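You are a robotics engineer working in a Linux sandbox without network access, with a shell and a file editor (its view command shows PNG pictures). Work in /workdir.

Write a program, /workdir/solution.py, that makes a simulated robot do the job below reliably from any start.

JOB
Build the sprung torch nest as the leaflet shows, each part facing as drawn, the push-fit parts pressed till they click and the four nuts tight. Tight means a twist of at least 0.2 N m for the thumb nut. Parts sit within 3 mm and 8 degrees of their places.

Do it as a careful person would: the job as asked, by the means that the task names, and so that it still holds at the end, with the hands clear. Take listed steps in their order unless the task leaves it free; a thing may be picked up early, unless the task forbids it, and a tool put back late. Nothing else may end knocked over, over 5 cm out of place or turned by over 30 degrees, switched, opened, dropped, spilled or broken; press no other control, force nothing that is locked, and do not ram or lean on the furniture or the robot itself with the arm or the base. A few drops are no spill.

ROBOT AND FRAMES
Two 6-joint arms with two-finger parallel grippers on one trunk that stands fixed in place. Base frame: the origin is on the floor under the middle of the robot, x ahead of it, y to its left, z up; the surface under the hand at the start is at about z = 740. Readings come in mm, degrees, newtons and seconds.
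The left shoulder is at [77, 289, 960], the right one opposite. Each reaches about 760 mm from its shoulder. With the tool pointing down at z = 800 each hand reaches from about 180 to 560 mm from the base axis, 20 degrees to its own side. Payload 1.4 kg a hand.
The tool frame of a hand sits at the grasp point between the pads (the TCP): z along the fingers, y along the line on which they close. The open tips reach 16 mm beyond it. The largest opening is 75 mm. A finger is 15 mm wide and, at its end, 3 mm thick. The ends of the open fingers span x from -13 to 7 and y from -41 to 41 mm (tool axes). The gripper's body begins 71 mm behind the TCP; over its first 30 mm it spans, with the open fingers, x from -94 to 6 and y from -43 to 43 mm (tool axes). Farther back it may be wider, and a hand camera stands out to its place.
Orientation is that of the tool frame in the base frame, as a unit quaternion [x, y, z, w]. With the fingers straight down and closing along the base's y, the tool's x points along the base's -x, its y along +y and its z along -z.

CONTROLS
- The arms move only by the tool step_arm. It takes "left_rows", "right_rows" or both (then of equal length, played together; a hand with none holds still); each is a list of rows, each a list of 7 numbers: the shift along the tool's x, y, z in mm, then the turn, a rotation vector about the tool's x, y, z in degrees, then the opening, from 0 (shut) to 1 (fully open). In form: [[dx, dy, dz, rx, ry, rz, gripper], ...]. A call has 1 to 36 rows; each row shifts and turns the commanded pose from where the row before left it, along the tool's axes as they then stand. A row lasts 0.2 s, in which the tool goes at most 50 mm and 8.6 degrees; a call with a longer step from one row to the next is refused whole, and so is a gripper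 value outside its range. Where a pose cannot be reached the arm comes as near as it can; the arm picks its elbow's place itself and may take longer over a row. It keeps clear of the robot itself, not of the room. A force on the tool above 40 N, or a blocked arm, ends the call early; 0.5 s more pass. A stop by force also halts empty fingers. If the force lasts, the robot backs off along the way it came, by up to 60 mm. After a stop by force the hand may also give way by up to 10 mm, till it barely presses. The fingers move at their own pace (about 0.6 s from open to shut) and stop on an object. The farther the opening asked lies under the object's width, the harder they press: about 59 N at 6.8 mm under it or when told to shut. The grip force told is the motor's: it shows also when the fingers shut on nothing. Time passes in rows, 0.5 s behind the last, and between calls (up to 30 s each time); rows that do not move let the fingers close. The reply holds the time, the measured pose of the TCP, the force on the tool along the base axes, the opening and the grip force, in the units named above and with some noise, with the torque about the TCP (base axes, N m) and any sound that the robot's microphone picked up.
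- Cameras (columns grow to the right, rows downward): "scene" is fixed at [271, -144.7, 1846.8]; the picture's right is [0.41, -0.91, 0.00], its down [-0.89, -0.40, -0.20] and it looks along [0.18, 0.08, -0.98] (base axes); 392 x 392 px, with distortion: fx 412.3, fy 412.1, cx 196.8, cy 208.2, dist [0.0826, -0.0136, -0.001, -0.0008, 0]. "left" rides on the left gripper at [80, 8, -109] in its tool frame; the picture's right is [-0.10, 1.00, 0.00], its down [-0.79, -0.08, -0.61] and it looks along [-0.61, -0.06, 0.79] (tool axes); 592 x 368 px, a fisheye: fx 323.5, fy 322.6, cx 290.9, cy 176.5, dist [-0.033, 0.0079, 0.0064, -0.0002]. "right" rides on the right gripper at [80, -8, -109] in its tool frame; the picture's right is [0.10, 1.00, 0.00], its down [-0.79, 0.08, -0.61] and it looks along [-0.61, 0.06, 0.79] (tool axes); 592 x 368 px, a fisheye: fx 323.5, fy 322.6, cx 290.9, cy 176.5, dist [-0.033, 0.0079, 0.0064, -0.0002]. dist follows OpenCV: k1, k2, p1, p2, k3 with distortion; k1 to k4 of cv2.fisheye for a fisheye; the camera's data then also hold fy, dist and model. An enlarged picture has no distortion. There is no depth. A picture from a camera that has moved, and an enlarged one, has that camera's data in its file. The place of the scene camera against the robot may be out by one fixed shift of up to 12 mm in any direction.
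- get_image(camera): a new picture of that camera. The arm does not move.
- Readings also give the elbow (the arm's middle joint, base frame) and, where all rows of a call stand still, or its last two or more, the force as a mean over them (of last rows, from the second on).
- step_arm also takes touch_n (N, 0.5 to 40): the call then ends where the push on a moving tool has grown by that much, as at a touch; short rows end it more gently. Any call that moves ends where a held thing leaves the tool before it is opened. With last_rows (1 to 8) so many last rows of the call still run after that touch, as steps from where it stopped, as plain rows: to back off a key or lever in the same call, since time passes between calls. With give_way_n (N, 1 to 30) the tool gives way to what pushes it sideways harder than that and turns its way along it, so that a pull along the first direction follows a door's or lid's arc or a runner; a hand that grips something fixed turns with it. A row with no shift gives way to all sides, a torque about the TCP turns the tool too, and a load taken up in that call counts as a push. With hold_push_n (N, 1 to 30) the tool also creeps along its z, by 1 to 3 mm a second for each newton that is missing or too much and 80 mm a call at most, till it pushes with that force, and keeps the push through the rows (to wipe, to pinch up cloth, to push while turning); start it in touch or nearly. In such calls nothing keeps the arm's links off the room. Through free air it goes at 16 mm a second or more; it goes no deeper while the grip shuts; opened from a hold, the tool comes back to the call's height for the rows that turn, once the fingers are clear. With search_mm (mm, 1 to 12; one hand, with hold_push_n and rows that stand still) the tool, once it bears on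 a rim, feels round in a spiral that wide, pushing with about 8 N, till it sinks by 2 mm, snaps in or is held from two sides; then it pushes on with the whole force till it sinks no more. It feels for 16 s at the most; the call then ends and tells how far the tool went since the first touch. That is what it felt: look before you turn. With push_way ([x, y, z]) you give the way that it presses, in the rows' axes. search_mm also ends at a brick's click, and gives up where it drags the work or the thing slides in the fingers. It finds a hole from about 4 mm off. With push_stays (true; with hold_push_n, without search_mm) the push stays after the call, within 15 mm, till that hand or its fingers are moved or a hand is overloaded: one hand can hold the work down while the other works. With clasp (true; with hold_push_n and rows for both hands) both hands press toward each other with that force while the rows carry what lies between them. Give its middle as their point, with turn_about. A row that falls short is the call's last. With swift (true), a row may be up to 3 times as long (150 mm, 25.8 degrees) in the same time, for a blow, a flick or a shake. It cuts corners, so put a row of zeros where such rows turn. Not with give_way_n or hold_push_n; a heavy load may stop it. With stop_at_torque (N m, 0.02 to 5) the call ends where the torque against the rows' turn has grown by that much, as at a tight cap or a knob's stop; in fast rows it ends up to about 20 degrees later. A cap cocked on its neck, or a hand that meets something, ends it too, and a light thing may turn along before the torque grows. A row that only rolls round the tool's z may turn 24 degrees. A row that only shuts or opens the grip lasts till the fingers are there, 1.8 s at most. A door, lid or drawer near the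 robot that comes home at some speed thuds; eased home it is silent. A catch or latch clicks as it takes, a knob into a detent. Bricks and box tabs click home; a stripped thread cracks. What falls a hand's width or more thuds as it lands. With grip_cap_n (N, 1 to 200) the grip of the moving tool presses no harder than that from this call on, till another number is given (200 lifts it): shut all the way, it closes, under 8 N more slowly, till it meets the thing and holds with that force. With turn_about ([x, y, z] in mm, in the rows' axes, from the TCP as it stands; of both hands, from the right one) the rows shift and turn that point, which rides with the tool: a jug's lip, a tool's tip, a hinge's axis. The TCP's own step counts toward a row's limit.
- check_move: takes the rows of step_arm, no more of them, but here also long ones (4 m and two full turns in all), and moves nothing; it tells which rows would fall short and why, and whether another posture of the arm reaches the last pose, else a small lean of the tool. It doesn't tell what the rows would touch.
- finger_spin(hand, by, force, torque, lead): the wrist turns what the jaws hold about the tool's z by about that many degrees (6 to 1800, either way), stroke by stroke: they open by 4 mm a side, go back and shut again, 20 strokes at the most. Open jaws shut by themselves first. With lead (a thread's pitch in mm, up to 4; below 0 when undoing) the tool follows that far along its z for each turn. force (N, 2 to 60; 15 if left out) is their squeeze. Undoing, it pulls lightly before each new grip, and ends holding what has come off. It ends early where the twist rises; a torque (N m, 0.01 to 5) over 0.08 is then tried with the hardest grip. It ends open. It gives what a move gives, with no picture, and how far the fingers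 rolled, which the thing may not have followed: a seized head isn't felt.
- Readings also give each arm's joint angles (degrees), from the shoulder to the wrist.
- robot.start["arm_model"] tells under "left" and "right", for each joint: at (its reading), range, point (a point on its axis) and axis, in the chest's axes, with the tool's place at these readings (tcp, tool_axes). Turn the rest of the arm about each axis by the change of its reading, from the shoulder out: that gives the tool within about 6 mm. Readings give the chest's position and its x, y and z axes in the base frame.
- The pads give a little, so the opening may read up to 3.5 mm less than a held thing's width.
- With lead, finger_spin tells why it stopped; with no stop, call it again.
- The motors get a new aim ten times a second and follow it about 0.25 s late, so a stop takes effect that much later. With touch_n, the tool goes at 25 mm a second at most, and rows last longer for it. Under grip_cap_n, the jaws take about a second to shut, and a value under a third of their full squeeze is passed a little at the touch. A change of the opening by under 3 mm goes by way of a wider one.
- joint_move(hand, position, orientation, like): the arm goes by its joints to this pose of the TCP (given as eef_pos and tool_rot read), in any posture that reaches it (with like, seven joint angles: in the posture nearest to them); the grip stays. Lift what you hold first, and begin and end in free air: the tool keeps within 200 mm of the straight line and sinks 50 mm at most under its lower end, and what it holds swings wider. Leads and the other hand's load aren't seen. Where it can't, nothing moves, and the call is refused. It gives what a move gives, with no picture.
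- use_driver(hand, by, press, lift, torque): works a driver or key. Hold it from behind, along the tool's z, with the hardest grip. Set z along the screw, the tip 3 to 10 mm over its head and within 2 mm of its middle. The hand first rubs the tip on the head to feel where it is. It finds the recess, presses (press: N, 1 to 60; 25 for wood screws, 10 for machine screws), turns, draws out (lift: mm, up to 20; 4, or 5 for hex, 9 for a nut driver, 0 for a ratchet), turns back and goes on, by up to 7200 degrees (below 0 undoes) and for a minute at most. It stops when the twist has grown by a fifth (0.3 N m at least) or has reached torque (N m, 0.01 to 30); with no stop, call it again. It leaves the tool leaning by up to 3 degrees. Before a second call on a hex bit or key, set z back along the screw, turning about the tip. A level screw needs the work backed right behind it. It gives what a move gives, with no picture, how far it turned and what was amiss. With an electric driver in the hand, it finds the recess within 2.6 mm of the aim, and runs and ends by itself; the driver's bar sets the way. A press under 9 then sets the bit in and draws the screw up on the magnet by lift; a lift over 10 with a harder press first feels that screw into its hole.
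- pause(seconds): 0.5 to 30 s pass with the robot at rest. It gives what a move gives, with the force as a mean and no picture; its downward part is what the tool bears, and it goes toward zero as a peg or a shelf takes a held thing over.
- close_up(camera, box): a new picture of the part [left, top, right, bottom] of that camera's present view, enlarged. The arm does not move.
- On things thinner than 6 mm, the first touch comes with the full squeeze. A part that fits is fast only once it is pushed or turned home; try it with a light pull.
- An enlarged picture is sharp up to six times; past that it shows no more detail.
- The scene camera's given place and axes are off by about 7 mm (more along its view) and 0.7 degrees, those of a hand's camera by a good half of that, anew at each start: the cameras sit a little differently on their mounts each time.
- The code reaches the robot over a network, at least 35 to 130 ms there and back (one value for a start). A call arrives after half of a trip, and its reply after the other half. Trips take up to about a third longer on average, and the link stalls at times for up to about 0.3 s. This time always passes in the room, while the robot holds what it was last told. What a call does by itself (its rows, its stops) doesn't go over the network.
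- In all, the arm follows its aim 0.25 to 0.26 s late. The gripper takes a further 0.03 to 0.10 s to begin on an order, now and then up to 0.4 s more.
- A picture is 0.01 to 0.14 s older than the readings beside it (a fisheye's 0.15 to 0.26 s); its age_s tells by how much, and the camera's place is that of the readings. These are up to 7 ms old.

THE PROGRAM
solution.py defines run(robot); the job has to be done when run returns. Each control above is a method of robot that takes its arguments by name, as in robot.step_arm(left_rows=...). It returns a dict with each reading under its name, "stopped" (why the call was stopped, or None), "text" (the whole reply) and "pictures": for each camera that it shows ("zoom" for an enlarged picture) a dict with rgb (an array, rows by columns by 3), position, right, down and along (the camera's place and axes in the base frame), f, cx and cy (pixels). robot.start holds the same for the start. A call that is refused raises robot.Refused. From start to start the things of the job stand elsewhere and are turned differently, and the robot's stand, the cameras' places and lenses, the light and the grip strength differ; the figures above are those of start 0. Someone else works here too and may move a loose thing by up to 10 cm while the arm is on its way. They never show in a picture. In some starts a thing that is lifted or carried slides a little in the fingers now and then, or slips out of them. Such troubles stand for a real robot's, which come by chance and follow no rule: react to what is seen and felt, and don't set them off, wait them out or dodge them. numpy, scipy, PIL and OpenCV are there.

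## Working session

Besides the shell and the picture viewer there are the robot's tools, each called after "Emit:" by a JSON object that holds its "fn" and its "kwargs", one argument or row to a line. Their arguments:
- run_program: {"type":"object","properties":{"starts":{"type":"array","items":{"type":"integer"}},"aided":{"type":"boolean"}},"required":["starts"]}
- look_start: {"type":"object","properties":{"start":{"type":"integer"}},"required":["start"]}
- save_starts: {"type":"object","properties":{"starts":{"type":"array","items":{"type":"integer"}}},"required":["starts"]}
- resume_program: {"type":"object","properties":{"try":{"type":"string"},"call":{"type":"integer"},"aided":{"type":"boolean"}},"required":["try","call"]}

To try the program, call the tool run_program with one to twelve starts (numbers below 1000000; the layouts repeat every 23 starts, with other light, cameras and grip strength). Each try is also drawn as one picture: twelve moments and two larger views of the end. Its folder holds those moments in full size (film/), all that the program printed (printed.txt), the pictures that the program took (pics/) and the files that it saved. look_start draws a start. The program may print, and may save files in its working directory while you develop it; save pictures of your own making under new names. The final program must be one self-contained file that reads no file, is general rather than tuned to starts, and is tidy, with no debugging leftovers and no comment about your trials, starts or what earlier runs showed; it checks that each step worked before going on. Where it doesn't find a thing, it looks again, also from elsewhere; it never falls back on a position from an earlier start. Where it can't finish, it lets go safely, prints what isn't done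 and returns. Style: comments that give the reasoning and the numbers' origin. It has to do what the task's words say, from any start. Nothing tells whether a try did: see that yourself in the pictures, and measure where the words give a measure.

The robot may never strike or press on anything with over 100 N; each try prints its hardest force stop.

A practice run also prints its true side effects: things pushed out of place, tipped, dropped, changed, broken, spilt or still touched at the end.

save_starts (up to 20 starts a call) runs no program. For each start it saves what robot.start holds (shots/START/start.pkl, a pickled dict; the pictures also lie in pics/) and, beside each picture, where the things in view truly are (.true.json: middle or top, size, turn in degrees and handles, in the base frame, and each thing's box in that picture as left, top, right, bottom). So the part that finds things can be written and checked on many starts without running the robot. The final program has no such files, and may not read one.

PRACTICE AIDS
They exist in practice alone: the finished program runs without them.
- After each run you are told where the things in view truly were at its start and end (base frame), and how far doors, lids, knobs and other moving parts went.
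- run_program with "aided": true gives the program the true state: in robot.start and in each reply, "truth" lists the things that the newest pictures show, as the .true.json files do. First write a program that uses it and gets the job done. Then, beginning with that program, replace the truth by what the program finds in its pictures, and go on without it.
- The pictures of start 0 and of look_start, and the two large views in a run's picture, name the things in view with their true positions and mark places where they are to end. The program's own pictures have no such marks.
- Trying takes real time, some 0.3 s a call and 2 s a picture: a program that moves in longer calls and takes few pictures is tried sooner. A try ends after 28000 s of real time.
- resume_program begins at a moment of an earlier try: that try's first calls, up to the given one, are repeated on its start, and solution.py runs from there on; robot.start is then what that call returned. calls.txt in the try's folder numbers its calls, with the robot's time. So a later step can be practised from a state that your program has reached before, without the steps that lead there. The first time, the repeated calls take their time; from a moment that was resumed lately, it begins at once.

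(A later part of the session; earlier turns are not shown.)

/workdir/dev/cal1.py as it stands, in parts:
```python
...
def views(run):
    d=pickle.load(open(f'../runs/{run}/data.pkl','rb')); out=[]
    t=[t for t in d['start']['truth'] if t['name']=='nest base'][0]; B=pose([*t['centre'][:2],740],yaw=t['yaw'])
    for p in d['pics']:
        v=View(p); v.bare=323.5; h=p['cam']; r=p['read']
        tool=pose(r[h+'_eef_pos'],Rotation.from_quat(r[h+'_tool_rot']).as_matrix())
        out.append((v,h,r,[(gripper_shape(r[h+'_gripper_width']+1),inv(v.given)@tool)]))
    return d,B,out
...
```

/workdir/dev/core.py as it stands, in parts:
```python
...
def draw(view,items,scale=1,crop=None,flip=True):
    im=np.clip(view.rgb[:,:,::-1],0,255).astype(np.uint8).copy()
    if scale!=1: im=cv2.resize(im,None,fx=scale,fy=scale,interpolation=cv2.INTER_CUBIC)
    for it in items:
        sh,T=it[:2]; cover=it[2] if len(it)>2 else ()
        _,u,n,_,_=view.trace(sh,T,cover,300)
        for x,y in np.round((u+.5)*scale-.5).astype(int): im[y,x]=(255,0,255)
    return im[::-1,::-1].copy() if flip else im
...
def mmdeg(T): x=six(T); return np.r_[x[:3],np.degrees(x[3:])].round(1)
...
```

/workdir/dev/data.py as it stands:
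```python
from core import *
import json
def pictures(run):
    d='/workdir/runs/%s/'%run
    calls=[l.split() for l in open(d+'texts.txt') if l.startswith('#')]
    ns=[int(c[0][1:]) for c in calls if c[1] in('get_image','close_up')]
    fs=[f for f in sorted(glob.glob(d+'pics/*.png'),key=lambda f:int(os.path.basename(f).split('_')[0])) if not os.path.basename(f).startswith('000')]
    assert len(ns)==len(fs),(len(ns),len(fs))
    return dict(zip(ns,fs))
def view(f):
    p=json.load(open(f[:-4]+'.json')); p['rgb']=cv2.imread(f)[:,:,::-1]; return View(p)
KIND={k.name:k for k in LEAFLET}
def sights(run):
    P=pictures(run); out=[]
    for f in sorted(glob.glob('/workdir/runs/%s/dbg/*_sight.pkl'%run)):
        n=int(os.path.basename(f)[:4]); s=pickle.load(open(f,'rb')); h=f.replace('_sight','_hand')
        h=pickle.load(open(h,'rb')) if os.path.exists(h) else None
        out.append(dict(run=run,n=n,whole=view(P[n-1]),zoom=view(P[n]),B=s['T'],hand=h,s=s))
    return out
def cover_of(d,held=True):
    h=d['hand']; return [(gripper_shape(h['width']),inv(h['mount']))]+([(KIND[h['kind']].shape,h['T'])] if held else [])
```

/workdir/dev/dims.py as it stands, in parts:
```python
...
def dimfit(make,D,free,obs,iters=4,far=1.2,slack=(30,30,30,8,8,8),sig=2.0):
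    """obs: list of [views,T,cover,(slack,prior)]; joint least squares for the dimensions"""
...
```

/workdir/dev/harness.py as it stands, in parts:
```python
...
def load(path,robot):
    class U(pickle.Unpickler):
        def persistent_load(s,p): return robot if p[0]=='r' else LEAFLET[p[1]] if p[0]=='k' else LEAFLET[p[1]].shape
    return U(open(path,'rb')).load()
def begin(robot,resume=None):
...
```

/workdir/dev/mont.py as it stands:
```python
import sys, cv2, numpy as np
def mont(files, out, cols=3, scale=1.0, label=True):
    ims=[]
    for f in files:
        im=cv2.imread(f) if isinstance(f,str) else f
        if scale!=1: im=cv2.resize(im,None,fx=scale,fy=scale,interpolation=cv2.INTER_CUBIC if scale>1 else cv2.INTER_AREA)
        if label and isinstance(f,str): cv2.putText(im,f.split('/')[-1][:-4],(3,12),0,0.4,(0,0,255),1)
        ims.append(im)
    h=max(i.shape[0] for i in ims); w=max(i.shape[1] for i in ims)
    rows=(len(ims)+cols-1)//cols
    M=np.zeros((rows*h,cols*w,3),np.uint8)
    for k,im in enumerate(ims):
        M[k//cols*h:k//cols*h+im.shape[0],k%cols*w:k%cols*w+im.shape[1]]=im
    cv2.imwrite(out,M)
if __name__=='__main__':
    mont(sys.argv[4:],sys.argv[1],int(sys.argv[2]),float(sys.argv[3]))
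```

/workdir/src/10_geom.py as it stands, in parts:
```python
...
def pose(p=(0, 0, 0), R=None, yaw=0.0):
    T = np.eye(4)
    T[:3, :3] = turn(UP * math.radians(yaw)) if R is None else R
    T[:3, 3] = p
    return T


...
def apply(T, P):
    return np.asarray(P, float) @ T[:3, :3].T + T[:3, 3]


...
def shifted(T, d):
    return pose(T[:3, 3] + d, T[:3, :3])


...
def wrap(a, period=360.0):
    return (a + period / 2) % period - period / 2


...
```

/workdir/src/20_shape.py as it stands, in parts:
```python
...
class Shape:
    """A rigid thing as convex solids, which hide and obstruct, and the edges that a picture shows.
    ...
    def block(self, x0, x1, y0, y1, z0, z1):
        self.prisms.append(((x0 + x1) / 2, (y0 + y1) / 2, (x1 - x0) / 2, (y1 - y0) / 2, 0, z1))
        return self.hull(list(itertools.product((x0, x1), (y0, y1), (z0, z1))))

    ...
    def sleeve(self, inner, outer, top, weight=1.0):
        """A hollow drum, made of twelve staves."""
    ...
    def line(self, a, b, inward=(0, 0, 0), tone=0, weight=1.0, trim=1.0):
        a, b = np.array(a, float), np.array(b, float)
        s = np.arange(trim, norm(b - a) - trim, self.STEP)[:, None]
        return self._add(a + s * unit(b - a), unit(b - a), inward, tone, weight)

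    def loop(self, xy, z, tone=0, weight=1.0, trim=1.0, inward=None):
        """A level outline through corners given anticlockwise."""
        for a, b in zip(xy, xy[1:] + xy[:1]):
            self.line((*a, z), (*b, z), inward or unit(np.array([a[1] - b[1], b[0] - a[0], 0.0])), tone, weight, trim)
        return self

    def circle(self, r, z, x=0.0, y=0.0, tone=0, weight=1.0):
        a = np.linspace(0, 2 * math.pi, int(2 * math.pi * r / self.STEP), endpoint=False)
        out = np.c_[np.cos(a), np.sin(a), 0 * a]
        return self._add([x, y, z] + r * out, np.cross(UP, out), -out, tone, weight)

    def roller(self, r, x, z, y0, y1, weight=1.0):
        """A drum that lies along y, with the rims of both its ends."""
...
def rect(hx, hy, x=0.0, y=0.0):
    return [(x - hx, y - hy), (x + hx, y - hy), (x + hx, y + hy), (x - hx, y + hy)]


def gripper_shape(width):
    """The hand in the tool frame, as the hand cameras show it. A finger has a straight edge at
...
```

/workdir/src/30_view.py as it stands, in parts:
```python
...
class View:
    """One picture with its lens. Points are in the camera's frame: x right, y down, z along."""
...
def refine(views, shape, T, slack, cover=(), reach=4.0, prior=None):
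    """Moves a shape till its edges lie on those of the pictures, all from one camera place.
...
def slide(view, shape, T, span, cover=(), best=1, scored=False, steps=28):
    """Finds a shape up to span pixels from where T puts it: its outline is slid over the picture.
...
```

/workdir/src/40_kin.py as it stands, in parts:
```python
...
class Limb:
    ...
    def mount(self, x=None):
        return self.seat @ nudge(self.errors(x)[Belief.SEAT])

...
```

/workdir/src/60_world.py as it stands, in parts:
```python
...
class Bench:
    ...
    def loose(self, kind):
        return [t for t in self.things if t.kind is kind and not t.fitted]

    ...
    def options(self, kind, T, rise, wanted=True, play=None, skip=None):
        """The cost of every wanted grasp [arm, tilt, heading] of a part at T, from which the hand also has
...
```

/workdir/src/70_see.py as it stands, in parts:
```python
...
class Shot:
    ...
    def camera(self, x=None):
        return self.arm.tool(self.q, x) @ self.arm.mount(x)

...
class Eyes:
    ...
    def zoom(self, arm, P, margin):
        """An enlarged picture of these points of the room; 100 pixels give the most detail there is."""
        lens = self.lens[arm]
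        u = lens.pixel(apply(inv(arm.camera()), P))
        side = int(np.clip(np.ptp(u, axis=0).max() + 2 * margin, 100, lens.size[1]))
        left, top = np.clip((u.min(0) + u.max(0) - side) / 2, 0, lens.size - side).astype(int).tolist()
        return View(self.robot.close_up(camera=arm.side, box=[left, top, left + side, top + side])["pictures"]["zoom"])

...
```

```bash
cd /workdir/runs/035_start1; grep twist out.txt | awk '{ $1=$1; print }' | sed -E 's/r[0-9]+ c[0-9]+//' | cut -c1-260 | sed -n '36,75p'; grep -n "heard\|stopped" texts.txt | head -20; ls; ls dbg | tail -80 | tr '\n' ' '
```

```text
[500 866s ] twist 0.10 20 7 64.1 24.7 [0.6, -0.4, 2.3] [0.01, 0.16, 0.09] [ 1. 1.2 -1.4 -0.4 0.8 -0.3] []
[501 867s ] twist 0.09 20 9 64.1 24.7 [-5.1, -3.8, 3.4] [-0.04, 0.21, 0.06] [ 1.2 0.6 -1.7 -0.7 0.6 -0.6] []
[503 868s ] twist 0.16 20 11 64.1 24.7 [-8.8, -6.8, 2.5] [0.16, 0.04, 0.08] [ 1.3 0.3 -1.7 -0.1 0.9 -0.2] [] [([544.0, -113.0, 779.0], -91.0), ([579.0, -27.0, 812.0], -90.0)]
[505 869s ] twist 0.15 20 13 64.1 24.7 [-9.1, -6.7, 3.2] [0.14, -0.05, 0.06] [ 0.9 -0.2 -1.2 -0.1 0.8 -0.4] [] [([544.0, -113.0, 779.0], -91.0), ([579.0, -27.0, 812.0], -104.0)]
[511 877s ] twist 0.14 21 1 63.8 24.8 [9.6, 3.7, 0.6] [-0.08, -0.05, 0.1] [ 2.2 1.6 2.4 -0.5 0.2 -0.5] [] [([544.0, -113.0, 779.0], -91.0), ([579.0, -27.0, 811.0], -118.0)]
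[512 878s ] twist 0.13 21 3 63.8 24.8 [3.6, 1.6, 1.7] [0.01, -0.1, 0.12] [ 2.9 1.5 2.1 -0.5 0.3 -0.4] []
[514 879s ] twist 0.14 21 5 63.8 24.8 [5.8, 2.6, 1.4] [-0.07, 0.04, 0.14] [ 3.1 1.3 1.6 -0.6 0.6 -0.6] [] [([544.0, -113.0, 779.0], -91.0), ([579.0, -27.0, 811.0], -146.0)]
[516 880s ] twist 0.21 21 7 63.8 24.7 [-3.3, -2.6, 2.3] [0.12, 0.11, 0.19] [ 3.9 1.2 1.6 -0.6 0.9 -0.6] [] [([544.0, -113.0, 779.0], -91.0), ([579.0, -27.0, 811.0], -161.0)]
[518 881s ] twist 0.30 21 9 63.8 24.8 [-8.0, -5.6, 3.7] [0.05, -0.23, 0.25] [ 3.9 0.7 1.7 -0.8 1.1 -0.9] [] [([544.0, -113.0, 779.0], -91.0), ([579.0, -27.0, 811.0], -174.0)]
[520 882s ] twist 0.21 21 11 63.8 24.8 [-0.7, -1.2, 2.0] [0.1, 0.03, 0.2] [ 3.5 0.6 1. -0.6 1.2 -0.8] [] [([544.0, -113.0, 779.0], -91.0), ([579.0, -27.0, 811.0], 171.0)]
[522 883s ] twist 0.41 21 13 63.8 24.8 [-7.5, -8.0, 0.0] [0.25, -0.1, 0.31] [ 3.7 0.5 1.2 -0.7 1.3 -1. ] [] [([544.0, -113.0, 779.0], -91.0), ([579.0, -27.0, 811.0], 157.0)]
[528 892s ] twist 0.34 22 1 63.7 24.4 [6.9, 0.9, 1.9] [0.0, -0.22, 0.3] [ 0. 1.2 0.8 -1.2 -0.6 -1.8] [] [([544.0, -113.0, 779.0], -91.0), ([579.0, -27.0, 811.0], 145.0)]
[530 893s ] twist 0.57 22 3 63.7 24.4 [6.2, 0.1, 2.9] [-0.02, -0.05, 0.54] [ 0.2 1.2 0.4 -1.6 -0.3 -2.1] [] [([544.0, -113.0, 779.0], -91.0), ([579.0, -27.0, 811.0], 131.0)]
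[532 894s ] twist 0.89 22 5 63.7 24.5 [10.8, 1.0, 0.2] [0.09, 0.37, 0.86] [-0.1 1. -0.1 -2.1 0. -2.8] [] [([544.0, -113.0, 779.0], -91.0), ([579.0, -27.0, 811.0], 119.0)]
[534 895s ] twist 0.64 22 7 63.7 24.6 [-1.3, -3.6, 0.5] [-0.04, 0.19, 0.62] [-0.7 1. 1.5 -1.6 0.1 -2.5] [] [([544.0, -113.0, 779.0], -91.0), ([579.0, -27.0, 811.0], 115.0)]
[536 896s ] twist 0.45 22 9 63.7 24.2 [-0.1, -3.6, 3.3] [0.0, 0.11, 0.43] [-0.4 0.9 0.9 -1.1 0.4 -1.6] [] [([544.0, -113.0, 779.0], -91.0), ([579.0, -27.0, 811.0], 115.0)]
[538 897s ] twist 0.75 22 11 63.7 24.7 [-2.3, -3.8, 2.9] [0.09, 0.23, 0.71] [ 0.9 0.3 -1.1 -1.6 1.3 -2.9] [] [([544.0, -113.0, 779.0], -91.0), ([579.0, -27.0, 811.0], 114.0)]
[540 898s ] twist 0.23 22 13 63.7 24.3 [0.5, -2.4, 2.0] [0.11, 0.0, 0.22] [-2. 0.7 1.1 -0.6 0.4 -1.2] [] [([544.0, -113.0, 779.0], -91.0), ([579.0, -27.0, 811.0], 114.0)]
[546 906s ] twist 0.50 23 1 63.7 24.1 [7.5, 0.5, 3.6] [-0.08, -0.15, 0.46] [-1.8 1.3 -0. -1.2 -0.8 -1.8] [] [([543.0, -113.0, 779.0], -91.0), ([579.0, -27.0, 811.0], 114.0)]
[548 907s ] twist 0.70 23 3 63.7 25.0 [10.4, 3.2, 0.6] [-0.03, 0.18, 0.69] [-3.4 1.5 1. -1.5 -1.1 -2.6] [] [([543.0, -113.0, 779.0], -91.0), ([579.0, -27.0, 811.0], 113.0)]
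[550 908s ] twist 0.31 23 5 63.7 24.0 [8.0, 3.1, 1.2] [-0.08, 0.1, 0.3] [-1.4 0.9 -1.2 -1.3 0.3 -1.4] [] [([543.0, -113.0, 779.0], -91.0), ([579.0, -27.0, 811.0], 113.0)]
[552 909s ] twist 0.69 23 7 63.7 24.9 [-6.0, -4.7, 3.4] [0.17, 0.03, 0.67] [-1.9 1. 0.6 -1.7 -0.1 -2.6] [] [([543.0, -113.0, 779.0], -91.0), ([579.0, -27.0, 811.0], 112.0)]
[554 910s ] twist 0.43 23 9 63.7 24.5 [-5.8, -5.4, 3.4] [0.07, 0.04, 0.38] [-0. 0.7 -1.9 -0.7 0.6 -1.2] [] [([543.0, -113.0, 779.0], -91.0), ([579.0, -27.0, 811.0], 112.0)]
[556 911s ] twist 0.67 23 11 63.7 24.7 [-5.2, -5.5, 3.4] [0.08, 0.08, 0.63] [-1.5 0.6 -0. -1.4 0.7 -2.8] [] [([543.0, -113.0, 779.0], -91.0), ([579.0, -27.0, 811.0], 112.0)]
[558 912s ] twist 0.35 23 13 63.7 24.4 [-2.1, -3.9, 2.2] [0.12, 0.03, 0.31] [ 0.1 0.5 -2.2 -0.5 1.1 -1.7] [] [([543.0, -113.0, 779.0], -91.0), ([579.0, -27.0, 811.0], 111.0)]
[567 924s ] twist 0.48 24 1 63.5 24.4 [8.3, 1.3, 0.8] [0.04, 0.08, 0.44] [-0.1 1.5 1.3 -1. -0.1 -1.3] [] [([543.0, -113.0, 779.0], -91.0), ([579.0, -27.0, 811.0], 111.0)]
[569 925s ] twist 0.67 24 3 63.5 25.0 [11.0, 3.1, 0.6] [0.0, 0.38, 0.65] [-1. 1.2 2.5 -1.5 -0.7 -2.2] [] [([543.0, -113.0, 779.0], -91.0), ([579.0, -27.0, 811.0], 110.0)]
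[571 926s ] twist 0.31 24 5 63.5 24.3 [6.9, 2.5, 0.4] [-0.01, -0.06, 0.31] [-2.6 1.1 3.9 -1. -0.8 -1.7] [] [([543.0, -113.0, 779.0], -91.0), ([579.0, -27.0, 811.0], 110.0)]
[573 927s ] twist 0.78 24 7 63.5 24.7 [2.6, -1.9, 2.6] [0.23, 0.04, 0.77] [-2.3 1.3 4.4 -1.9 -0.9 -2.4] [] [([543.0, -113.0, 779.0], -91.0), ([579.0, -27.0, 811.0], 110.0)]
[575 928s ] twist 0.35 24 9 63.5 24.4 [-4.6, -4.5, 1.8] [0.06, 0.02, 0.32] [-0. 0.8 2.1 -0.8 0.1 -1.2] [] [([543.0, -113.0, 779.0], -91.0), ([579.0, -27.0, 811.0], 110.0)]
[577 929s ] twist 0.80 24 11 63.5 24.5 [-8.7, -7.4, 3.1] [0.21, 0.0, 0.74] [ 0. 0.4 1.8 -1.5 0.7 -2.4] [] [([543.0, -113.0, 779.0], -91.0), ([579.0, -27.0, 811.0], 109.0)]
[579 930s ] twist 0.42 24 13 63.5 24.5 [-7.6, -8.2, 2.2] [0.04, -0.06, 0.38] [-2. 0.5 3.6 -0.8 0.1 -1. ] [] [([543.0, -113.0, 779.0], -91.0), ([579.0, -27.0, 811.0], 109.0)]
[585 939s ] twist 0.44 25 1 63.7 24.6 [9.4, 1.7, 1.7] [-0.07, 0.28, 0.4] [-1. 1.3 2. -0.4 -0.8 -1.2] [] [([543.0, -113.0, 779.0], -91.0), ([579.0, -27.0, 811.0], 109.0)]
[587 940s ] twist 0.73 25 3 63.7 24.6 [2.6, -1.2, 3.5] [0.03, 0.14, 0.71] [ 0.9 1.2 0.5 -1.7 -0.4 -2.5] [] [([543.0, -113.0, 779.0], -91.0), ([579.0, -27.0, 811.0], 108.0)]
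[589 941s ] twist 0.37 25 5 63.7 24.8 [7.4, 2.0, 0.3] [-0.04, 0.1, 0.36] [-1.2 1. 1.7 -1.3 -0.6 -1.4] [] [([543.0, -113.0, 779.0], -91.0), ([579.0, -27.0, 811.0], 108.0)]
[591 942s ] twist 0.72 25 7 63.7 24.8 [-1.4, -2.2, 0.8] [0.09, 0.03, 0.71] [-1.9 1.1 3.6 -2.1 -0.8 -2.7] [] [([543.0, -113.0, 779.0], -91.0), ([579.0, -27.0, 811.0], 107.0)]
[593 943s ] twist 0.52 25 9 63.7 24.7 [-5.6, -5.4, 2.0] [0.02, -0.02, 0.48] [ 0.2 0.7 1.4 -1.3 0.3 -1.5] [] [([543.0, -113.0, 779.0], -91.0), ([579.0, -27.0, 811.0], 107.0)]
[595 944s ] twist 0.88 25 11 63.7 24.6 [-7.4, -8.4, 2.8] [0.24, -0.02, 0.82] [-0.4 0.3 1.4 -1.4 0.4 -2.3] [] [([543.0, -113.0, 779.0], -91.0), ([579.0, -27.0, 811.0], 107.0)]
[597 945s ] twist 0.37 25 13 63.7 24.5 [0.3, -3.1, -0.3] [-0.18, 0.11, 0.36] [-2.5 0.5 2.7 -0.9 0. -1.1] [] [([543.0, -113.0, 779.0], -91.0), ([579.0, -27.0, 811.0], 106.0)]
[603 953s ] twist 0.43 26 1 63.7 24.4 [7.8, 0.5, 3.2] [0.0, -0.04, 0.37] [ 0.3 1.5 -2.6 -1.2 -0.1 -0.7] [] [([543.0, -113.0, 779.0], -91.0), ([579.0, -27.0, 811.0], 106.0)]
6852:stopped in row 2 (right hand): the held thing left the tool; the commanded pose is now the measured one
calls.txt
dbg
film
film.png
out.txt
pics
printed.txt
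solution.py
texts.txt
0809_hand.jpg 0809_hand.pkl 0809_sight.jpg 0809_sight.pkl 0809_sightz.jpg 0813_hand.jpg 0813_hand.pkl 0813_sight.jpg 0813_sight.pkl 0813_sightz.jpg 0816_hand.jpg 0816_hand.pkl 0816_sight.jpg 0816_sight.pkl 0816_sightz.jpg 0820_hand.jpg 0820_hand.pkl 0820_sight.jpg 0820_sight.pkl 0820_sightz.jpg 0823_hand.jpg 0823_hand.pkl 0823_sight.jpg 0823_sight.pkl 0823_sightz.jpg 0827_hand.jpg 0827_hand.pkl 0827_sight.jpg 0827_sight.pkl 0827_sightz.jpg 0830_hand.jpg 0830_hand.pkl 0830_sight.jpg 0830_sight.pkl 0830_sightz.jpg 0833_hand.jpg 0833_hand.pkl 0833_sight.jpg 0833_sight.pkl 0833_sightz.jpg 0836_hand.jpg 0836_hand.pkl 0836_sight.jpg 0836_sight.pkl 0836_sightz.jpg 0840_hand.jpg 0840_hand.pkl 0840_sight.jpg 0840_sight.pkl 0840_sightz.jpg 0844_hand.jpg 0844_hand.pkl 0844_sight.jpg 0844_sight.pkl 0844_sightz.jpg 0847_hand.jpg 0847_hand.pkl 0847_sight.jpg 0847_sight.pkl 0847_sightz.jpg 0851_hand.jpg 0851_hand.pkl 0851_sight.jpg 0851_sight.pkl 0851_sightz.jpg 0854_hand.jpg 0854_hand.pkl 0854_sight.jpg 0854_sight.pkl 0854_sightz.jpg 0857_hand.jpg 0857_hand.pkl 0857_sight.jpg 0857_sight.pkl 0857_sightz.jpg 0860_hand.jpg 0860_hand.pkl 0860_sight.jpg 0860_sight.pkl 0860_sightz.jpg 
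```

```bash
cd /workdir/runs/035_start1; python3 ../../dev/mont.py ../../v/a.png 3 0.9 dbg/0802_sightz.jpg dbg/0802_hand.jpg dbg/0806_sightz.jpg dbg/0806_hand.jpg dbg/0860_sightz.jpg dbg/0860_hand.jpg 2>&1 | tail -1; ls dbg | grep -E "^0(78|79|80)" | tr '\n' ' '; grep -A0 -E "^\[(79[0-9]|80[0-9]) " out.txt | cut -c1-200
```

```text
0782_locate.jpg 0782_locate.pkl 0784_locate.jpg 0784_locate.pkl 0789_hand.jpg 0789_hand.pkl 0794_locate.jpg 0794_locate.pkl 0802_hand.jpg 0802_hand.pkl 0802_sight.jpg 0802_sight.pkl 0802_sightz.jpg 0806_hand.jpg 0806_hand.pkl 0806_sight.jpg 0806_sight.pkl 0806_sightz.jpg 0809_hand.jpg 0809_hand.pkl 0809_sight.jpg 0809_sight.pkl 0809_sightz.jpg [790 1119s r1737 c28]   put down [ 3.1 -0.9 -0.1  0.1 -0.3 -0.4]
[792 1120s r1739 c28] leg sensor right last (424,-280) h50 t25 q[ -1  31 104  31 -19 -47] (541,-110) h-1 t25 q[22 51 54 54  9 22]
[794 1127s r1746 c28] locate sensor [0.73] [-2.85 -4.4   3.  ] z 2.9 yaw -40 lean 2.7
[796 1131s r1749 c28]   at grasp [ 2.8  2.3  1.1 -0.7  0.5  0.2] [-3.11 -0.09 -2.2 ]
[798 1135s r1753 c28]   at grasp [ 1.3  0.2 -1.  -0.2  0.1  0. ] [-1.18 -1.12  0.33]
[799 1136s r1753 c28]   width 25.7 26.0
[802 1141s r1763 c29] in hand sensor 0.57 [ 0.7  2.2  0.9  1.8 -1.1 -0.7]
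[802 1141s r1764 c29] sight 0.77 [ 0.7  0.4  0.3  0.   0.1 -0.3]
[802 1141s r1764 c29]   surprise 2 [ 0.  0. -0.  0.  0. -0.]
[802 1141s r1764 c29]   seen [-1.6  2.1 16.2  1.5 -0.7 -0.4] clear 10.2 []
[802 1141s r1764 c29]   peck
[806 1152s r1798 c30] in hand sensor 0.61 [-0.1  0.4  0.5  1.7 -0.4  0.1]
[806 1152s r1799 c31] sight 0.76 [ 1.  -1.2 -1.4 -0.2 -0.2  0.1]
[806 1152s r1799 c31]   surprise 9 [ 0. -0. -0. -0. -0. -0.]
[806 1152s r1799 c31]   seen [-2.9  5.8 11.2  3.3 -1.2 -0.3] clear 5.2 []
[809 1156s r1818 c31] in hand sensor 0.53 [ 0.1 -0.5  0.3 -0.4 -0.   0. ]
[809 1156s r1818 c32] sight 0.81 [-0.2  1.3  1.1 -0.   0.1 -0.2]
[809 1156s r1818 c32]   surprise 6 [-0.  0.  0. -0.  0. -0.]
[809 1156s r1818 c32]   seen [-1.5 -0.7 12.8 -0.2 -0.3  0.2] clear 6.8 []
[809 1156s r1818 c32]   peck
```

View /workdir/v/a.png

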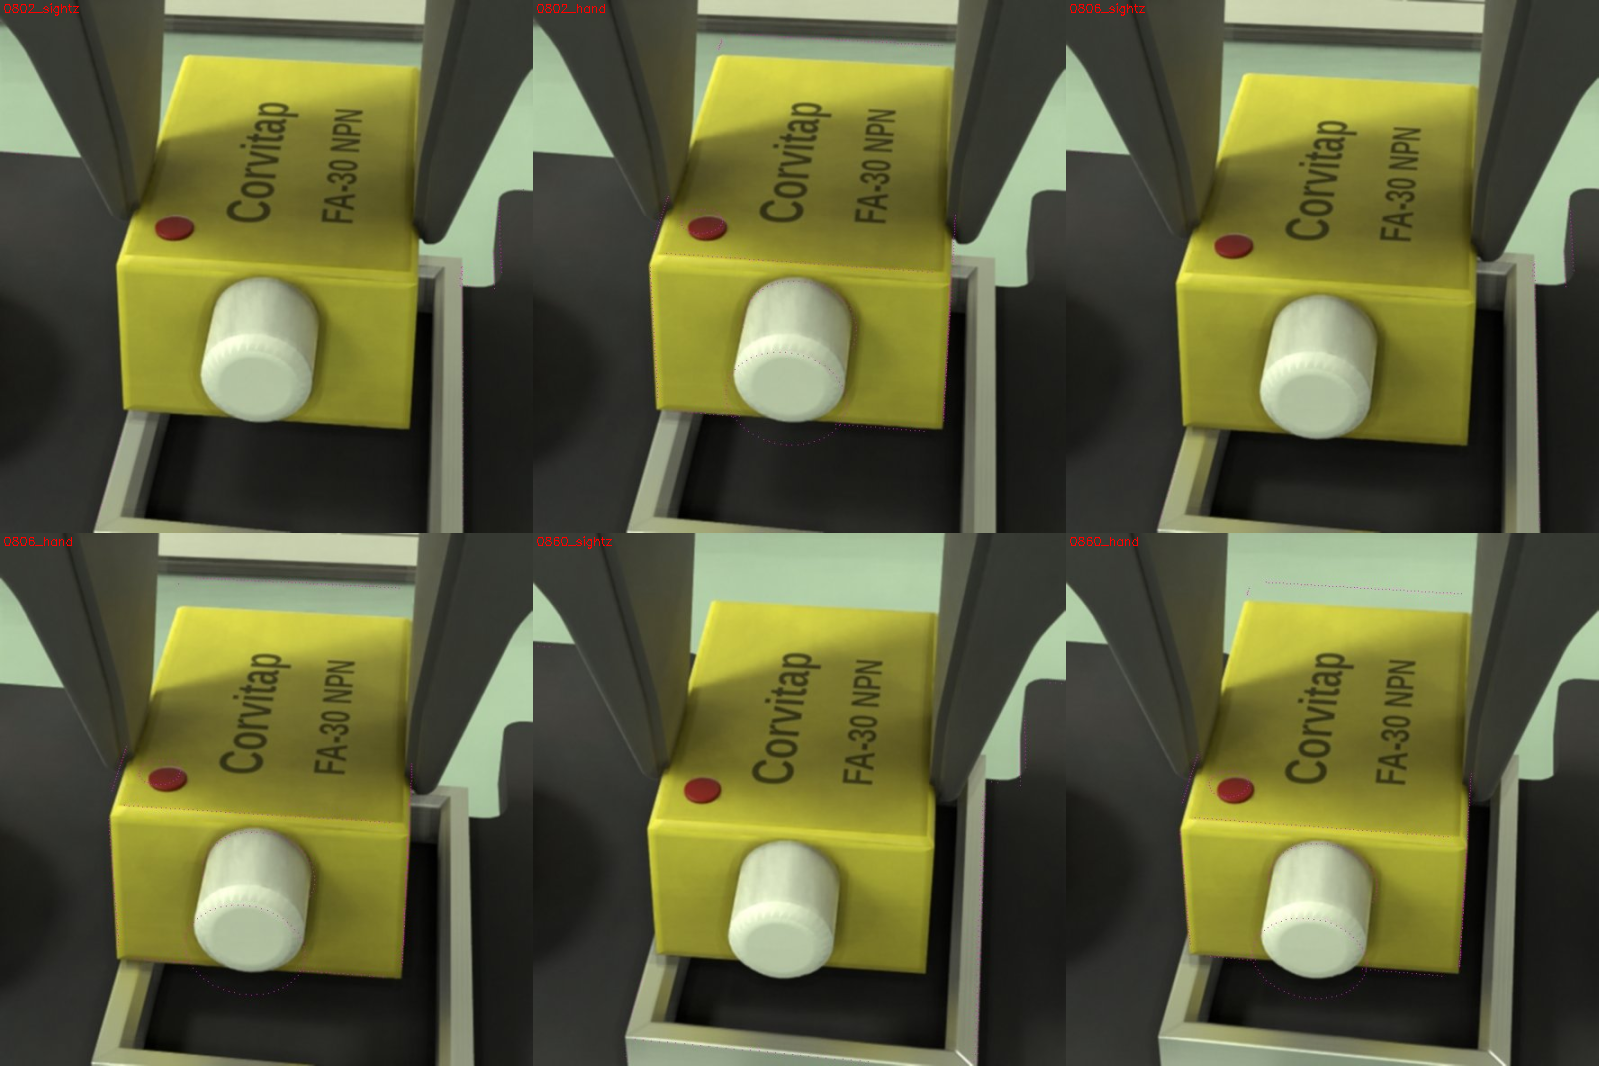

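```bash
cd /workdir; ls shots | head -30; python3 - <<'E'
import json,glob
seen={}
for f in sorted(glob.glob('shots/*/pics/*scene.true.json'))[:12]:
    d=json.load(open(f))
    L=d if isinstance(d,list) else d.get('things',d)
    for t in L:
        if t['name'] not in seen: seen[t['name']]=t
for k,t in seen.items(): print(t)
E
ls runs/*/dbg/*_locate.pkl | wc -l; ls runs | tr '\n' ' '
```

```text
0
1
10
11
2
3
4
5
6
7
8
9
{'name': 'nest base', 'centre': [568.0, -118.0, 779.0], 'size': [220.0, 104.0, 78.0], 'yaw': -15.0, 'tilt': 0, 'foot_top_z': [740.0, 818.0], 'box': [193, 150, 272, 227]}
{'name': 'die spring', 'centre': [494.0, 36.0, 755.0], 'size': [19.0, 19.0, 30.0], 'yaw': 37.0, 'tilt': 0, 'foot_top_z': [740.0, 770.0], 'box': [167, 189, 174, 198]}
{'name': 'nest plate', 'centre': [652.0, 125.0, 751.0], 'size': [200.0, 96.0, 21.0], 'yaw': 83.0, 'tilt': 0, 'foot_top_z': [740.0, 761.0], 'box': [127, 103, 204, 165]}
{'name': 'guide bush', 'centre': [513.0, 157.0, 748.0], 'size': [22.0, 22.0, 16.0], 'yaw': 137.0, 'tilt': 0, 'foot_top_z': [740.0, 755.0], 'box': [130, 167, 138, 175]}
{'name': 'limit switch', 'centre': [364.0, -171.0, 755.0], 'size': [28.0, 14.0, 29.0], 'yaw': 149.0, 'tilt': 0, 'foot_top_z': [740.0, 769.0]}
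{'name': 'stop buffer', 'centre': [352.0, 53.0, 753.0], 'size': [18.0, 18.0, 25.0], 'yaw': -92.0, 'tilt': 0, 'foot_top_z': [740.0, 765.0], 'box': [139, 234, 147, 243]}
{'name': 'thumb nut', 'centre': [476.0, -345.0, 747.0], 'size': [26.0, 26.0, 15.0], 'yaw': 3.0, 'tilt': 0, 'foot_top_z': [740.0, 755.0], 'box': [294, 251, 305, 261]}
105
002_start0 003_start1 004_start1 005_start10 005_start4 005_start5 005_start7 006_start1 007_start1 007_start5 008_start1 009_start1 010_start1 010_start5 011_start1 011_start5 012_start1 013_start1 013_start5 014_start1 014_start5 015_start0 015_start10 015_start2 015_start3 015_start4 015_start7 015_start9 016_start0 016_start1 016_start10 016_start11 016_start2 016_start5 016_start6 016_start8 017_start1 017_start11 018_start1 018_start11 019_start1 020_start1 021_start0 021_start1 021_start11 022_start1 023_start1 024_start0 024_start1 024_start11 024_start5 025_start0 025_start11 025_start5 026_start0 026_start1 026_start11 026_start5 027_start1 029_start1 030_start1 031_start1 032_start1 033_start1 034_start1 035_start1 
```

```bash
cd /workdir; python3 - <<'E'
import json,glob
seen={}
for f in sorted(glob.glob('shots/*/pics/*.true.json')+glob.glob('start0/pics/*.true.json')):
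    d=json.load(open(f))
    L=d if isinstance(d,list) else d.get('things',d)
    for t in L:
        if t['name'] not in seen: seen[t['name']]=t
for k,t in seen.items(): print(k,t['size'],t['foot_top_z'])
E
grep -il "leaflet" v/* 2>/dev/null | head; ls v | head -50; grep -h "sensor\|tube\|ring" runs/035_start1/printed.txt | head
```

```text
nest base [220.0, 104.0, 78.0] [740.0, 818.0]
die spring [19.0, 19.0, 30.0] [740.0, 770.0]
nest plate [200.0, 96.0, 21.0] [740.0, 761.0]
guide bush [22.0, 22.0, 16.0] [740.0, 755.0]
limit switch [28.0, 14.0, 29.0] [740.0, 769.0]
stop buffer [18.0, 18.0, 25.0] [740.0, 765.0]
thumb nut [26.0, 26.0, 15.0] [740.0, 755.0]
a.png
b.png
base.png
c.png
c59.png
c84.png
plate.png
```

```bash
cd /workdir; cat > solution.py <<'E'
import sys; sys.path.insert(0,'/workdir/dev')
from harness import *
def run(robot):
    job=begin(robot,('031_start1',323)); bench=job.bench; data=[]
    for kind in (SENSOR,RING,TUBE):
        try:
            thing=bench.loose(kind)[0]
            rise=45
            take=bench.options(kind,thing.T,rise,True,8,thing)
            print(kind.name,thing.T[:3,3],take.min())
            order=np.dstack(np.unravel_index(np.argsort(take,None),take.shape))[0]
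            used=[]
            for a,t,h in order:
                if not np.isfinite(take[a,t,h]) or len(used)>=4: break
                if any(a==a2 and abs(TILTS[t]-TILTS[t2])<15 and abs(wrap(HEADINGS[h]-HEADINGS[h2]))<30 for a2,t2,h2 in used): continue
                used.append((a,t,h)); arm=job.arms[a]
                goal=shifted(thing.T@kind.grasps[t,h],UP*rise)
                print('view',arm.side,TILTS[t],HEADINGS[h],take[a,t,h])
                job.go(arm,goal,75)
                r=job.robot.get_image(camera=arm.side); tr=[x for x in r['truth']]
                print([x for x in tr if any(k in x['name'] for k in ('sensor','tube')) or 'ring' in x['name'] and 'spring' not in x['name']])
                whole=r['pictures'][arm.side]
                z=job.eyes.zoom(arm,apply(thing.T,np.vstack(kind.shape.skins)),20)
                data.append(dict(kind=kind.name,whole=View(whole),zoom=z,C=arm.camera(),T=thing.T.copy(),mount=arm.mount(),width=arm.width,truth=tr))
                pickle.dump(data,open('views.pkl','wb'))
        except Exception: traceback.print_exc(file=sys.stdout)
E
```

```text
(no output)
```

Emit:
{"fn": "resume_program", "kwargs": {
  "try": "031_start1",
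  "call": 323,
  "aided": true
}}

```text
start 1: the program ran to its end; ended at 624 s after 33 calls; force stops 0; side effects: none; picture: runs/036_start1/film.png
truly, at the start (base frame, mm): nest base middle [544.0, -113.0, 779.0], turned -91.0 degrees; die spring middle [379.0, 61.0, 755.0], turned -97.0 degrees; die spring middle [646.0, -22.0, 755.0], turned -93.0 degrees; die spring middle [551.0, 169.0, 755.0], turned -172.0 degrees; die spring middle [402.0, -20.0, 755.0], turned 103.0 degrees; nest plate middle [659.0, 138.0, 751.0], turned -91.0 degrees; guide bush middle [391.0, -169.0, 748.0], turned 155.0 degrees; guide bush middle [447.0, -108.0, 748.0], turned -63.0 degrees; guide bush middle [401.0, -347.0, 748.0], turned 88.0 degrees; guide bush middle [447.0, -319.0, 748.0], turned -106.0 degrees; limit switch middle [457.0, 220.0, 755.0], turned 74.0 degrees; stop buffer middle [448.0, 123.0, 753.0], turned 162.0 degrees; stop buffer middle [455.0, 31.0, 753.0], turned 102.0 degrees; thumb nut middle [652.0, -421.0, 747.0], turned 158.0 degrees; thumb nut middle [291.0, -274.0, 747.0], turned -134.0 degrees; thumb nut middle [459.0, -259.0, 747.0], turned 179.0 degrees
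truly, at the end (base frame, mm): nest base middle [543.0, -113.0, 779.0], turned -91.0 degrees; die spring middle [511.0, -26.0, 773.0], turned -117.0 degrees; die spring middle [579.0, -27.0, 773.0], turned 177.0 degrees; die spring middle [509.0, -198.0, 773.0], turned 72.0 degrees; nest plate middle [544.0, -113.0, 799.0], turned -91.0 degrees; guide bush middle [509.0, -198.0, 796.0], turned 144.0 degrees; guide bush middle [511.0, -26.0, 796.0], turned -64.0 degrees; guide bush middle [579.0, -27.0, 796.0], turned 136.0 degrees; guide bush middle [577.0, -199.0, 796.0], turned -96.0 degrees; stop buffer middle [543.0, -165.0, 771.0], turned 131.0 degrees; thumb nut middle [652.0, -421.0, 747.0], turned 158.0 degrees; thumb nut middle [291.0, -274.0, 747.0], turned -134.0 degrees; thumb nut middle [459.0, -259.0, 747.0], turned 179.0 degrees; thumb nut middle [527.0, -302.0, 747.0], turned 109.0 degrees; sensor unit middle [584.0, -401.0, 749.0], turned -46.0 degrees; nest ring middle [661.0, -252.0, 749.0], turned -95.0 degrees
```

```bash
cd /workdir/runs/036_start1; cut -c1-700 out.txt; cd ../../dev; cat > t18.py <<'E'
from data import *
D=pickle.load(open('../runs/036_start1/views.pkl','rb'))
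mont([draw(d['zoom'],[]) for d in D],'../v/a.png',4,.66)
E
python3 t18.py
```

```text
sensor [ 588. -392.  740.] 0.43130117856587896
view right 40 340 0.43130117856587896
[{'name': 'sensor unit', 'centre': [584.0, -401.0, 749.0], 'size': [27.0, 49.0, 18.0], 'yaw': -46.0, 'tilt': 0, 'foot_top_z': [740.0, 758.0]}]
view right 25 350 0.5505120462293497
[{'name': 'sensor unit', 'centre': [584.0, -401.0, 749.0], 'size': [27.0, 49.0, 18.0], 'yaw': -46.0, 'tilt': 0, 'foot_top_z': [740.0, 758.0]}]
view right 40 300 0.6577212581907868
[{'name': 'sensor unit', 'centre': [584.0, -401.0, 749.0], 'size': [27.0, 49.0, 18.0], 'yaw': -46.0, 'tilt': 0, 'foot_top_z': [740.0, 758.0]}, {'name': 'nest ring', 'centre': [661.0, -252.0, 749.0], 'size': [56.0, 56.0, 18.0], 'yaw': -95.0, 'tilt': 0, 'foot_top_z': [740.0, 758.0]}]
view right 25 320 3.5943753100723113
[{'name': 'sensor unit', 'centre': [584.0, -401.0, 749.0], 'size': [27.0, 49.0, 18.0], 'yaw': -46.0, 'tilt': 0, 'foot_top_z': [740.0, 758.0]}, {'name': 'nest ring', 'centre': [661.0, -252.0, 749.0], 'size': [56.0, 56.0, 18.0], 'yaw': -95.0, 'tilt': 0, 'foot_top_z': [740.0, 758.0]}]
ring [ 660. -252.  740.] 0.31412288283654893
view right 40 0 0.31412288283654893
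[{'name': 'sensor unit', 'centre': [584.0, -401.0, 749.0], 'size': [27.0, 49.0, 18.0], 'yaw': -46.0, 'tilt': 0, 'foot_top_z': [740.0, 758.0]}]
view right 40 30 0.5049095646871429
[{'name': 'sensor unit', 'centre': [584.0, -401.0, 749.0], 'size': [27.0, 49.0, 18.0], 'yaw': -46.0, 'tilt': 0, 'foot_top_z': [740.0, 758.0]}]
view right 56 40 43.061813432984074
[]
tube [ 752. -416.  740.] 2.4049680240494196
view right 70 340 2.4049680240494196
[{'name': 'sensor unit', 'centre': [584.0, -401.0, 749.0], 'size': [27.0, 49.0, 18.0], 'yaw': -46.0, 'tilt': 0, 'foot_top_z': [740.0, 758.0]}, {'name': 'nest ring', 'centre': [661.0, -252.0, 749.0], 'size': [56.0, 56.0, 18.0], 'yaw': -95.0, 'tilt': 0, 'foot_top_z': [740.0, 758.0]}]
view right 80 310 9.436101761662714
[{'name': 'sensor unit', 'centre': [584.0, -401.0, 749.0], 'size': [27.0, 49.0, 18.0], 'yaw': -46.0, 'tilt': 0, 'foot_top_z': [740.0, 758.0]}, {'name': 'nest ring', 'centre': [661.0, -252.0, 749.0], 'size': [56.0, 56.0, 18.0], 'yaw': -95.0, 'tilt': 0, 'foot_top_z': [740.0, 758.0]}]
view right 60 10 35.02135218997665
[{'name': 'sensor unit', 'centre': [584.0, -401.0, 749.0], 'size': [27.0, 49.0, 18.0], 'yaw': -46.0, 'tilt': 0, 'foot_top_z': [740.0, 758.0]}, {'name': 'nest ring', 'centre': [661.0, -252.0, 749.0], 'size': [56.0, 56.0, 18.0], 'yaw': -95.0, 'tilt': 0, 'foot_top_z': [740.0, 758.0]}]
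view right 80 10 61.77776974456777
[{'name': 'sensor unit', 'centre': [584.0, -401.0, 749.0], 'size': [27.0, 49.0, 18.0], 'yaw': -46.0, 'tilt': 0, 'foot_top_z': [740.0, 758.0]}, {'name': 'nest ring', 'centre': [661.0, -252.0, 749.0], 'size': [56.0, 56.0, 18.0], 'yaw': -95.0, 'tilt': 0, 'foot_top_z': [740.0, 758.0]}]
```

View /workdir/v/a.png

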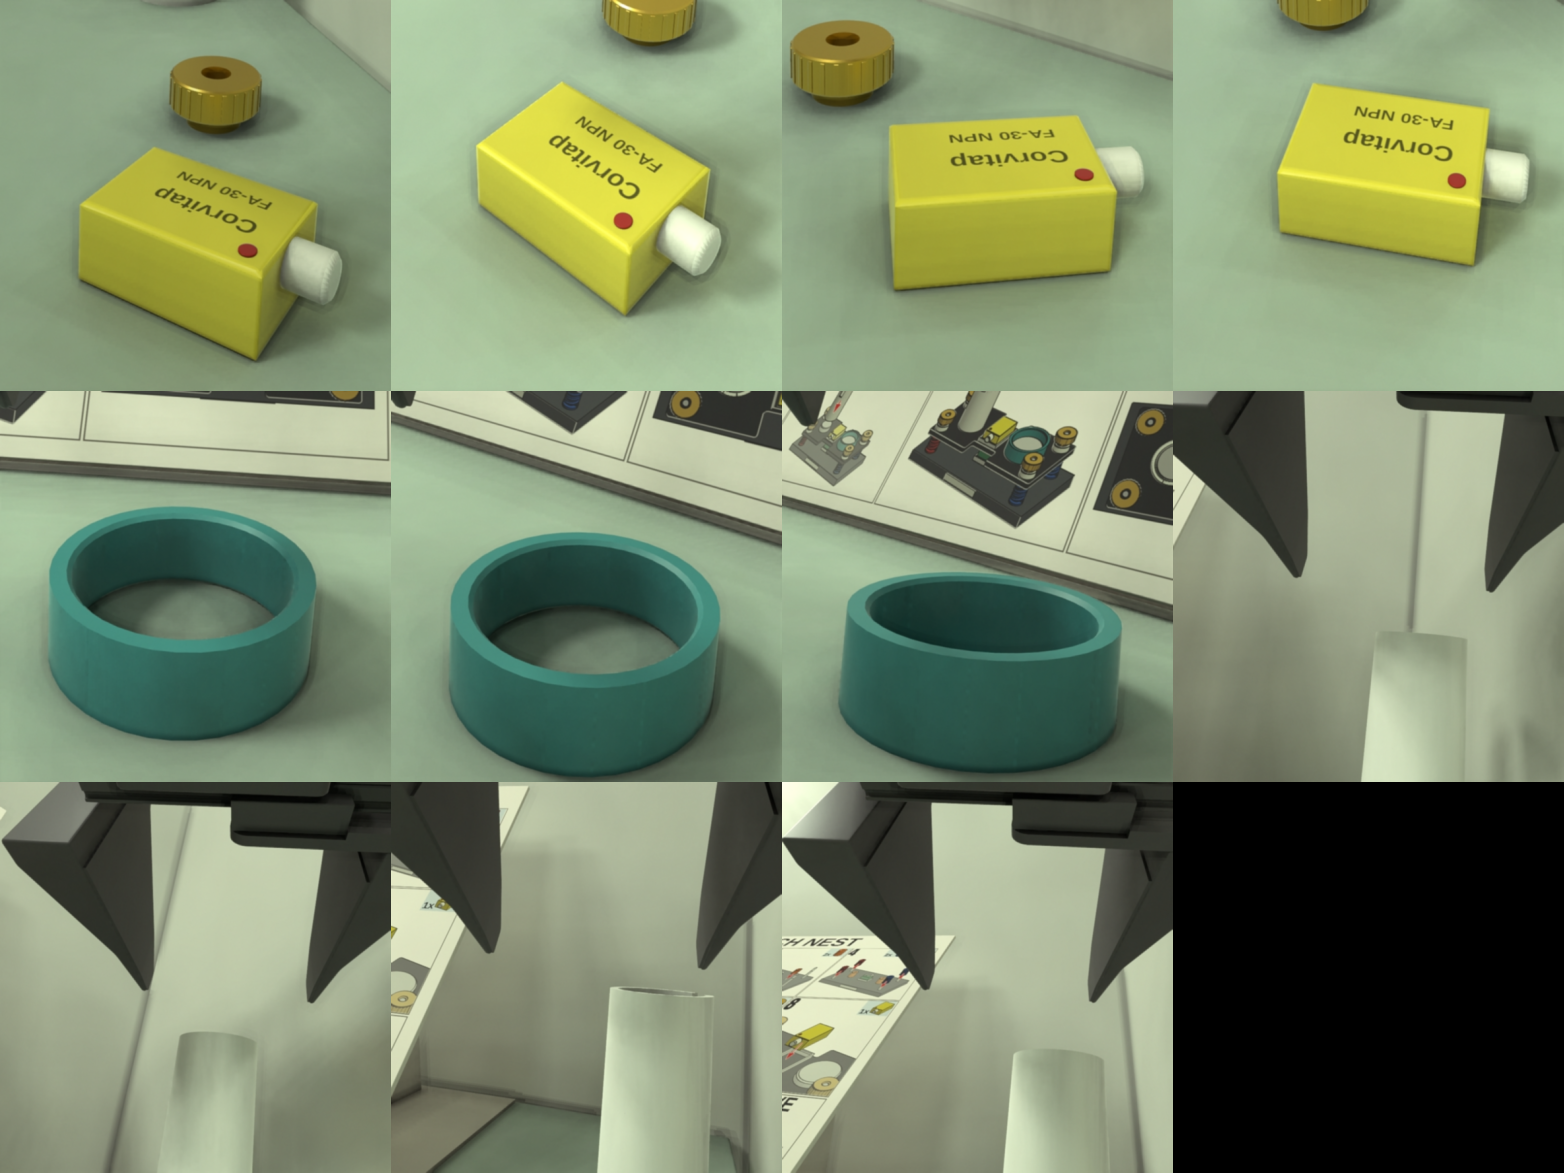

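```bash
cd /workdir/dev; cat > t19.py <<'E'
from data import *
from dims import *
V=pickle.load(open('../runs/036_start1/views.pkl','rb'))
def make(D):
    s=Shape().block(-D['hx'],D['hx'],-D['hy'],D['hy'],0,D['top']).loop(rect(D['tx'],D['ty']),D['top'],trim=1.5,weight=.6)
    for x,y in rect(D['hx'],D['hy']): s.line((x,y,0),(x,y,18),trim=1.5)
    s.loop(rect(D['bx'],D['by']),0,trim=1.5)
    return s.roller(D['r'],0,D['z'],-D['end'],-20).circle(D['lr'],18.5,D['lx'],D['ly'],weight=2)
D0=dict(hx=13.5,hy=20,tx=13.3,ty=19.8,bx=13.3,by=19.8,top=17.8,r=5,z=11,end=28,lr=1.8,lx=-9.2,ly=-15)
obs=[]; sh=make(D0)
for d in V:
    if d['kind']!='sensor': continue
    v=d['zoom']; cover=[(gripper_shape(d['width']),inv(d['mount']))]
    T0=inv(d['C'])@pose((587,-398,740),yaw=-46); fits=[]
    for a in (0,180):
      for sc in (.96,1,1.04):
        T=T0@pose(yaw=a); T[:3,3]*=sc
        fits+=[refine([v],sh,S,(9,9,9,2,2,5),cover,4,T) for S in slide(v,sh,T,100,cover,2)]
    b=max(fits,key=lambda f:f.share); print(round(b.share,2),mmdeg(d['C']@b.T)); obs.append([[v],b.T,cover])
P=pictures('035_start1')
for f in sorted(glob.glob('../runs/035_start1/dbg/*_locate.pkl')+glob.glob('../runs/035_start1/dbg/*_hand.pkl'))[:12]:
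    h=pickle.load(open(f,'rb'))
    if h['kind']!='sensor': continue
    n=int(os.path.basename(f)[:4]); v=view(P[n]); cover=[(gripper_shape(h['width']),inv(h['mount']))]; fits=[]
    for sc in (.94,.97,1,1.03,1.06):
        T=pose(h['T'][:3,3]*sc,h['T'][:3,:3]); fits+=[refine([v],sh,S,(9,9,9,3,3,3),cover,3,T) for S in slide(v,sh,T,30,cover,2)]
    b=max(fits,key=lambda f:f.share); print(n,round(b.share,2),mmdeg(inv(h['T'])@b.T)); obs.append([[v],b.T,cover])
D=dimfit(make,D0,['hy','tx','ty','bx','by','top','r','z','end','lr','lx','ly'],obs,iters=5)
sh=make(D)
mont([draw(o[0][0],[(sh,o[1],o[2])],1) for o in obs[:8]],'../v/a.png',4,.66)
for d,o in zip(V[:4],obs): print(mmdeg(d['C']@o[1]))
def make(D):
    return Shape().sleeve(22.6,28,18).circle(D['ro'],D['top']).circle(D['rb'],0.0).circle(D['ri'],D['top']).circle(D['rc'],D['zc'],weight=.5).circle(D['rl'],D['zl'])
D0=dict(ro=27.8,top=18,rb=27.6,ri=24.4,rc=22.8,zc=16.5,rl=22.8,zl=1.5); sh=make(D0); obs=[]
for d in V:
    if d['kind']!='ring': continue
    v=d['zoom']; cover=[(gripper_shape(d['width']),inv(d['mount']))]
    T0=inv(d['C'])@d['T']; fits=[]
    for sc in (.96,1,1.04):
        T=T0.copy(); T[:3,3]*=sc
        fits+=[refine([v],sh,S,(9,9,9,1,1,.1),cover,4,T) for S in slide(v,sh,T,100,cover,2)]
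    b=max(fits,key=lambda f:f.share); print(round(b.share,2),mmdeg(d['C']@b.T)); obs.append([[v],b.T,cover,(9,9,9,.7,.7,.1),pose(b.T[:3,3],T0[:3,:3])])
D=dimfit(make,D0,['ro','top','rb','ri','zc','zl'],obs,iters=5); sh=make(D)
for d,o in zip(V[4:],obs): print(mmdeg(d['C']@o[1]))
mont([draw(o[0][0],[(sh,o[1],o[2])],1) for o in obs],'../v/b.png',3,.9)
E
python3 t19.py
```

```text
0.72 [ 588.8 -396.7  739.6    2.8   -0.9  134.8]
0.66 [ 589.4 -398.2  738.8   -0.2   -0.2  -45.6]
0.7 [ 589.7 -398.   740.6   -2.1   -4.1  -45.5]
0.67 [ 588.9 -398.8  740.    -1.8   -1.5  -46.1]
782 0.72 [ 0.2  0.2 -0.1 -0.3  0.7 -0.4]
784 0.79 [-0.9  0.5  0.4 -0.1  0.5 -0. ]
789 0.88 [-0.7  0.3  0.3 -0.2  0.1 -1. ]
794 0.7 [-0.3  4.5 -2.9  0.7 -0.  -0.3]
802 0.65 [-0.2  6.3 -6.  -1.4 -0.9 -0.3]
806 0.57 [-0.2 -1.1  1.1 -0.5 -0.6 -0.4]
809 0.65 [-0.2  4.2 -5.3 -4.  -0.6 -0.6]
813 0.63 [-0.3  4.4 -5.5 -3.8 -0.6 -0.6]
share 0.76 hy=20.01(0.01) tx=13.39(0.02) ty=19.77(0.02) bx=13.56(0.02) by=19.93(0.02) top=17.54(0.01) r=4.84(0.01) z=11.33(0.02) end=28.12(0.02) lr=1.82(0.01) lx=-9.27(0.03) ly=-15.03(0.03)
[ 588.8 -396.6  739.9    3.    -1.   134.8]
[ 589.7 -398.3  739.    -0.3   -0.9  -45.4]
[ 590.  -398.4  740.3   -1.9   -3.8  -45.5]
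[ 589.2 -398.9  740.2   -2.    -2.5  -45.9]
0.8 [ 661.6 -249.8  739.7   -0.1    0.5   -0. ]
0.81 [ 661.8 -251.   740.    -0.2    0.3    0. ]
0.82 [ 661.4 -252.   739.3   -0.1    0.4    0. ]
share 0.93 ro=27.99(0.02) top=18.00(0.03) rb=28.00(0.03) ri=24.47(0.02) zc=17.31(0.05) zl=1.39(0.05)
[ 662.9 -249.7  739.    -0.     0.4   -0. ]
[ 662.8 -250.3  739.3   -0.1    0.2   -0. ]
[ 662.3 -251.3  739.    -0.1    0.3    0. ]
```

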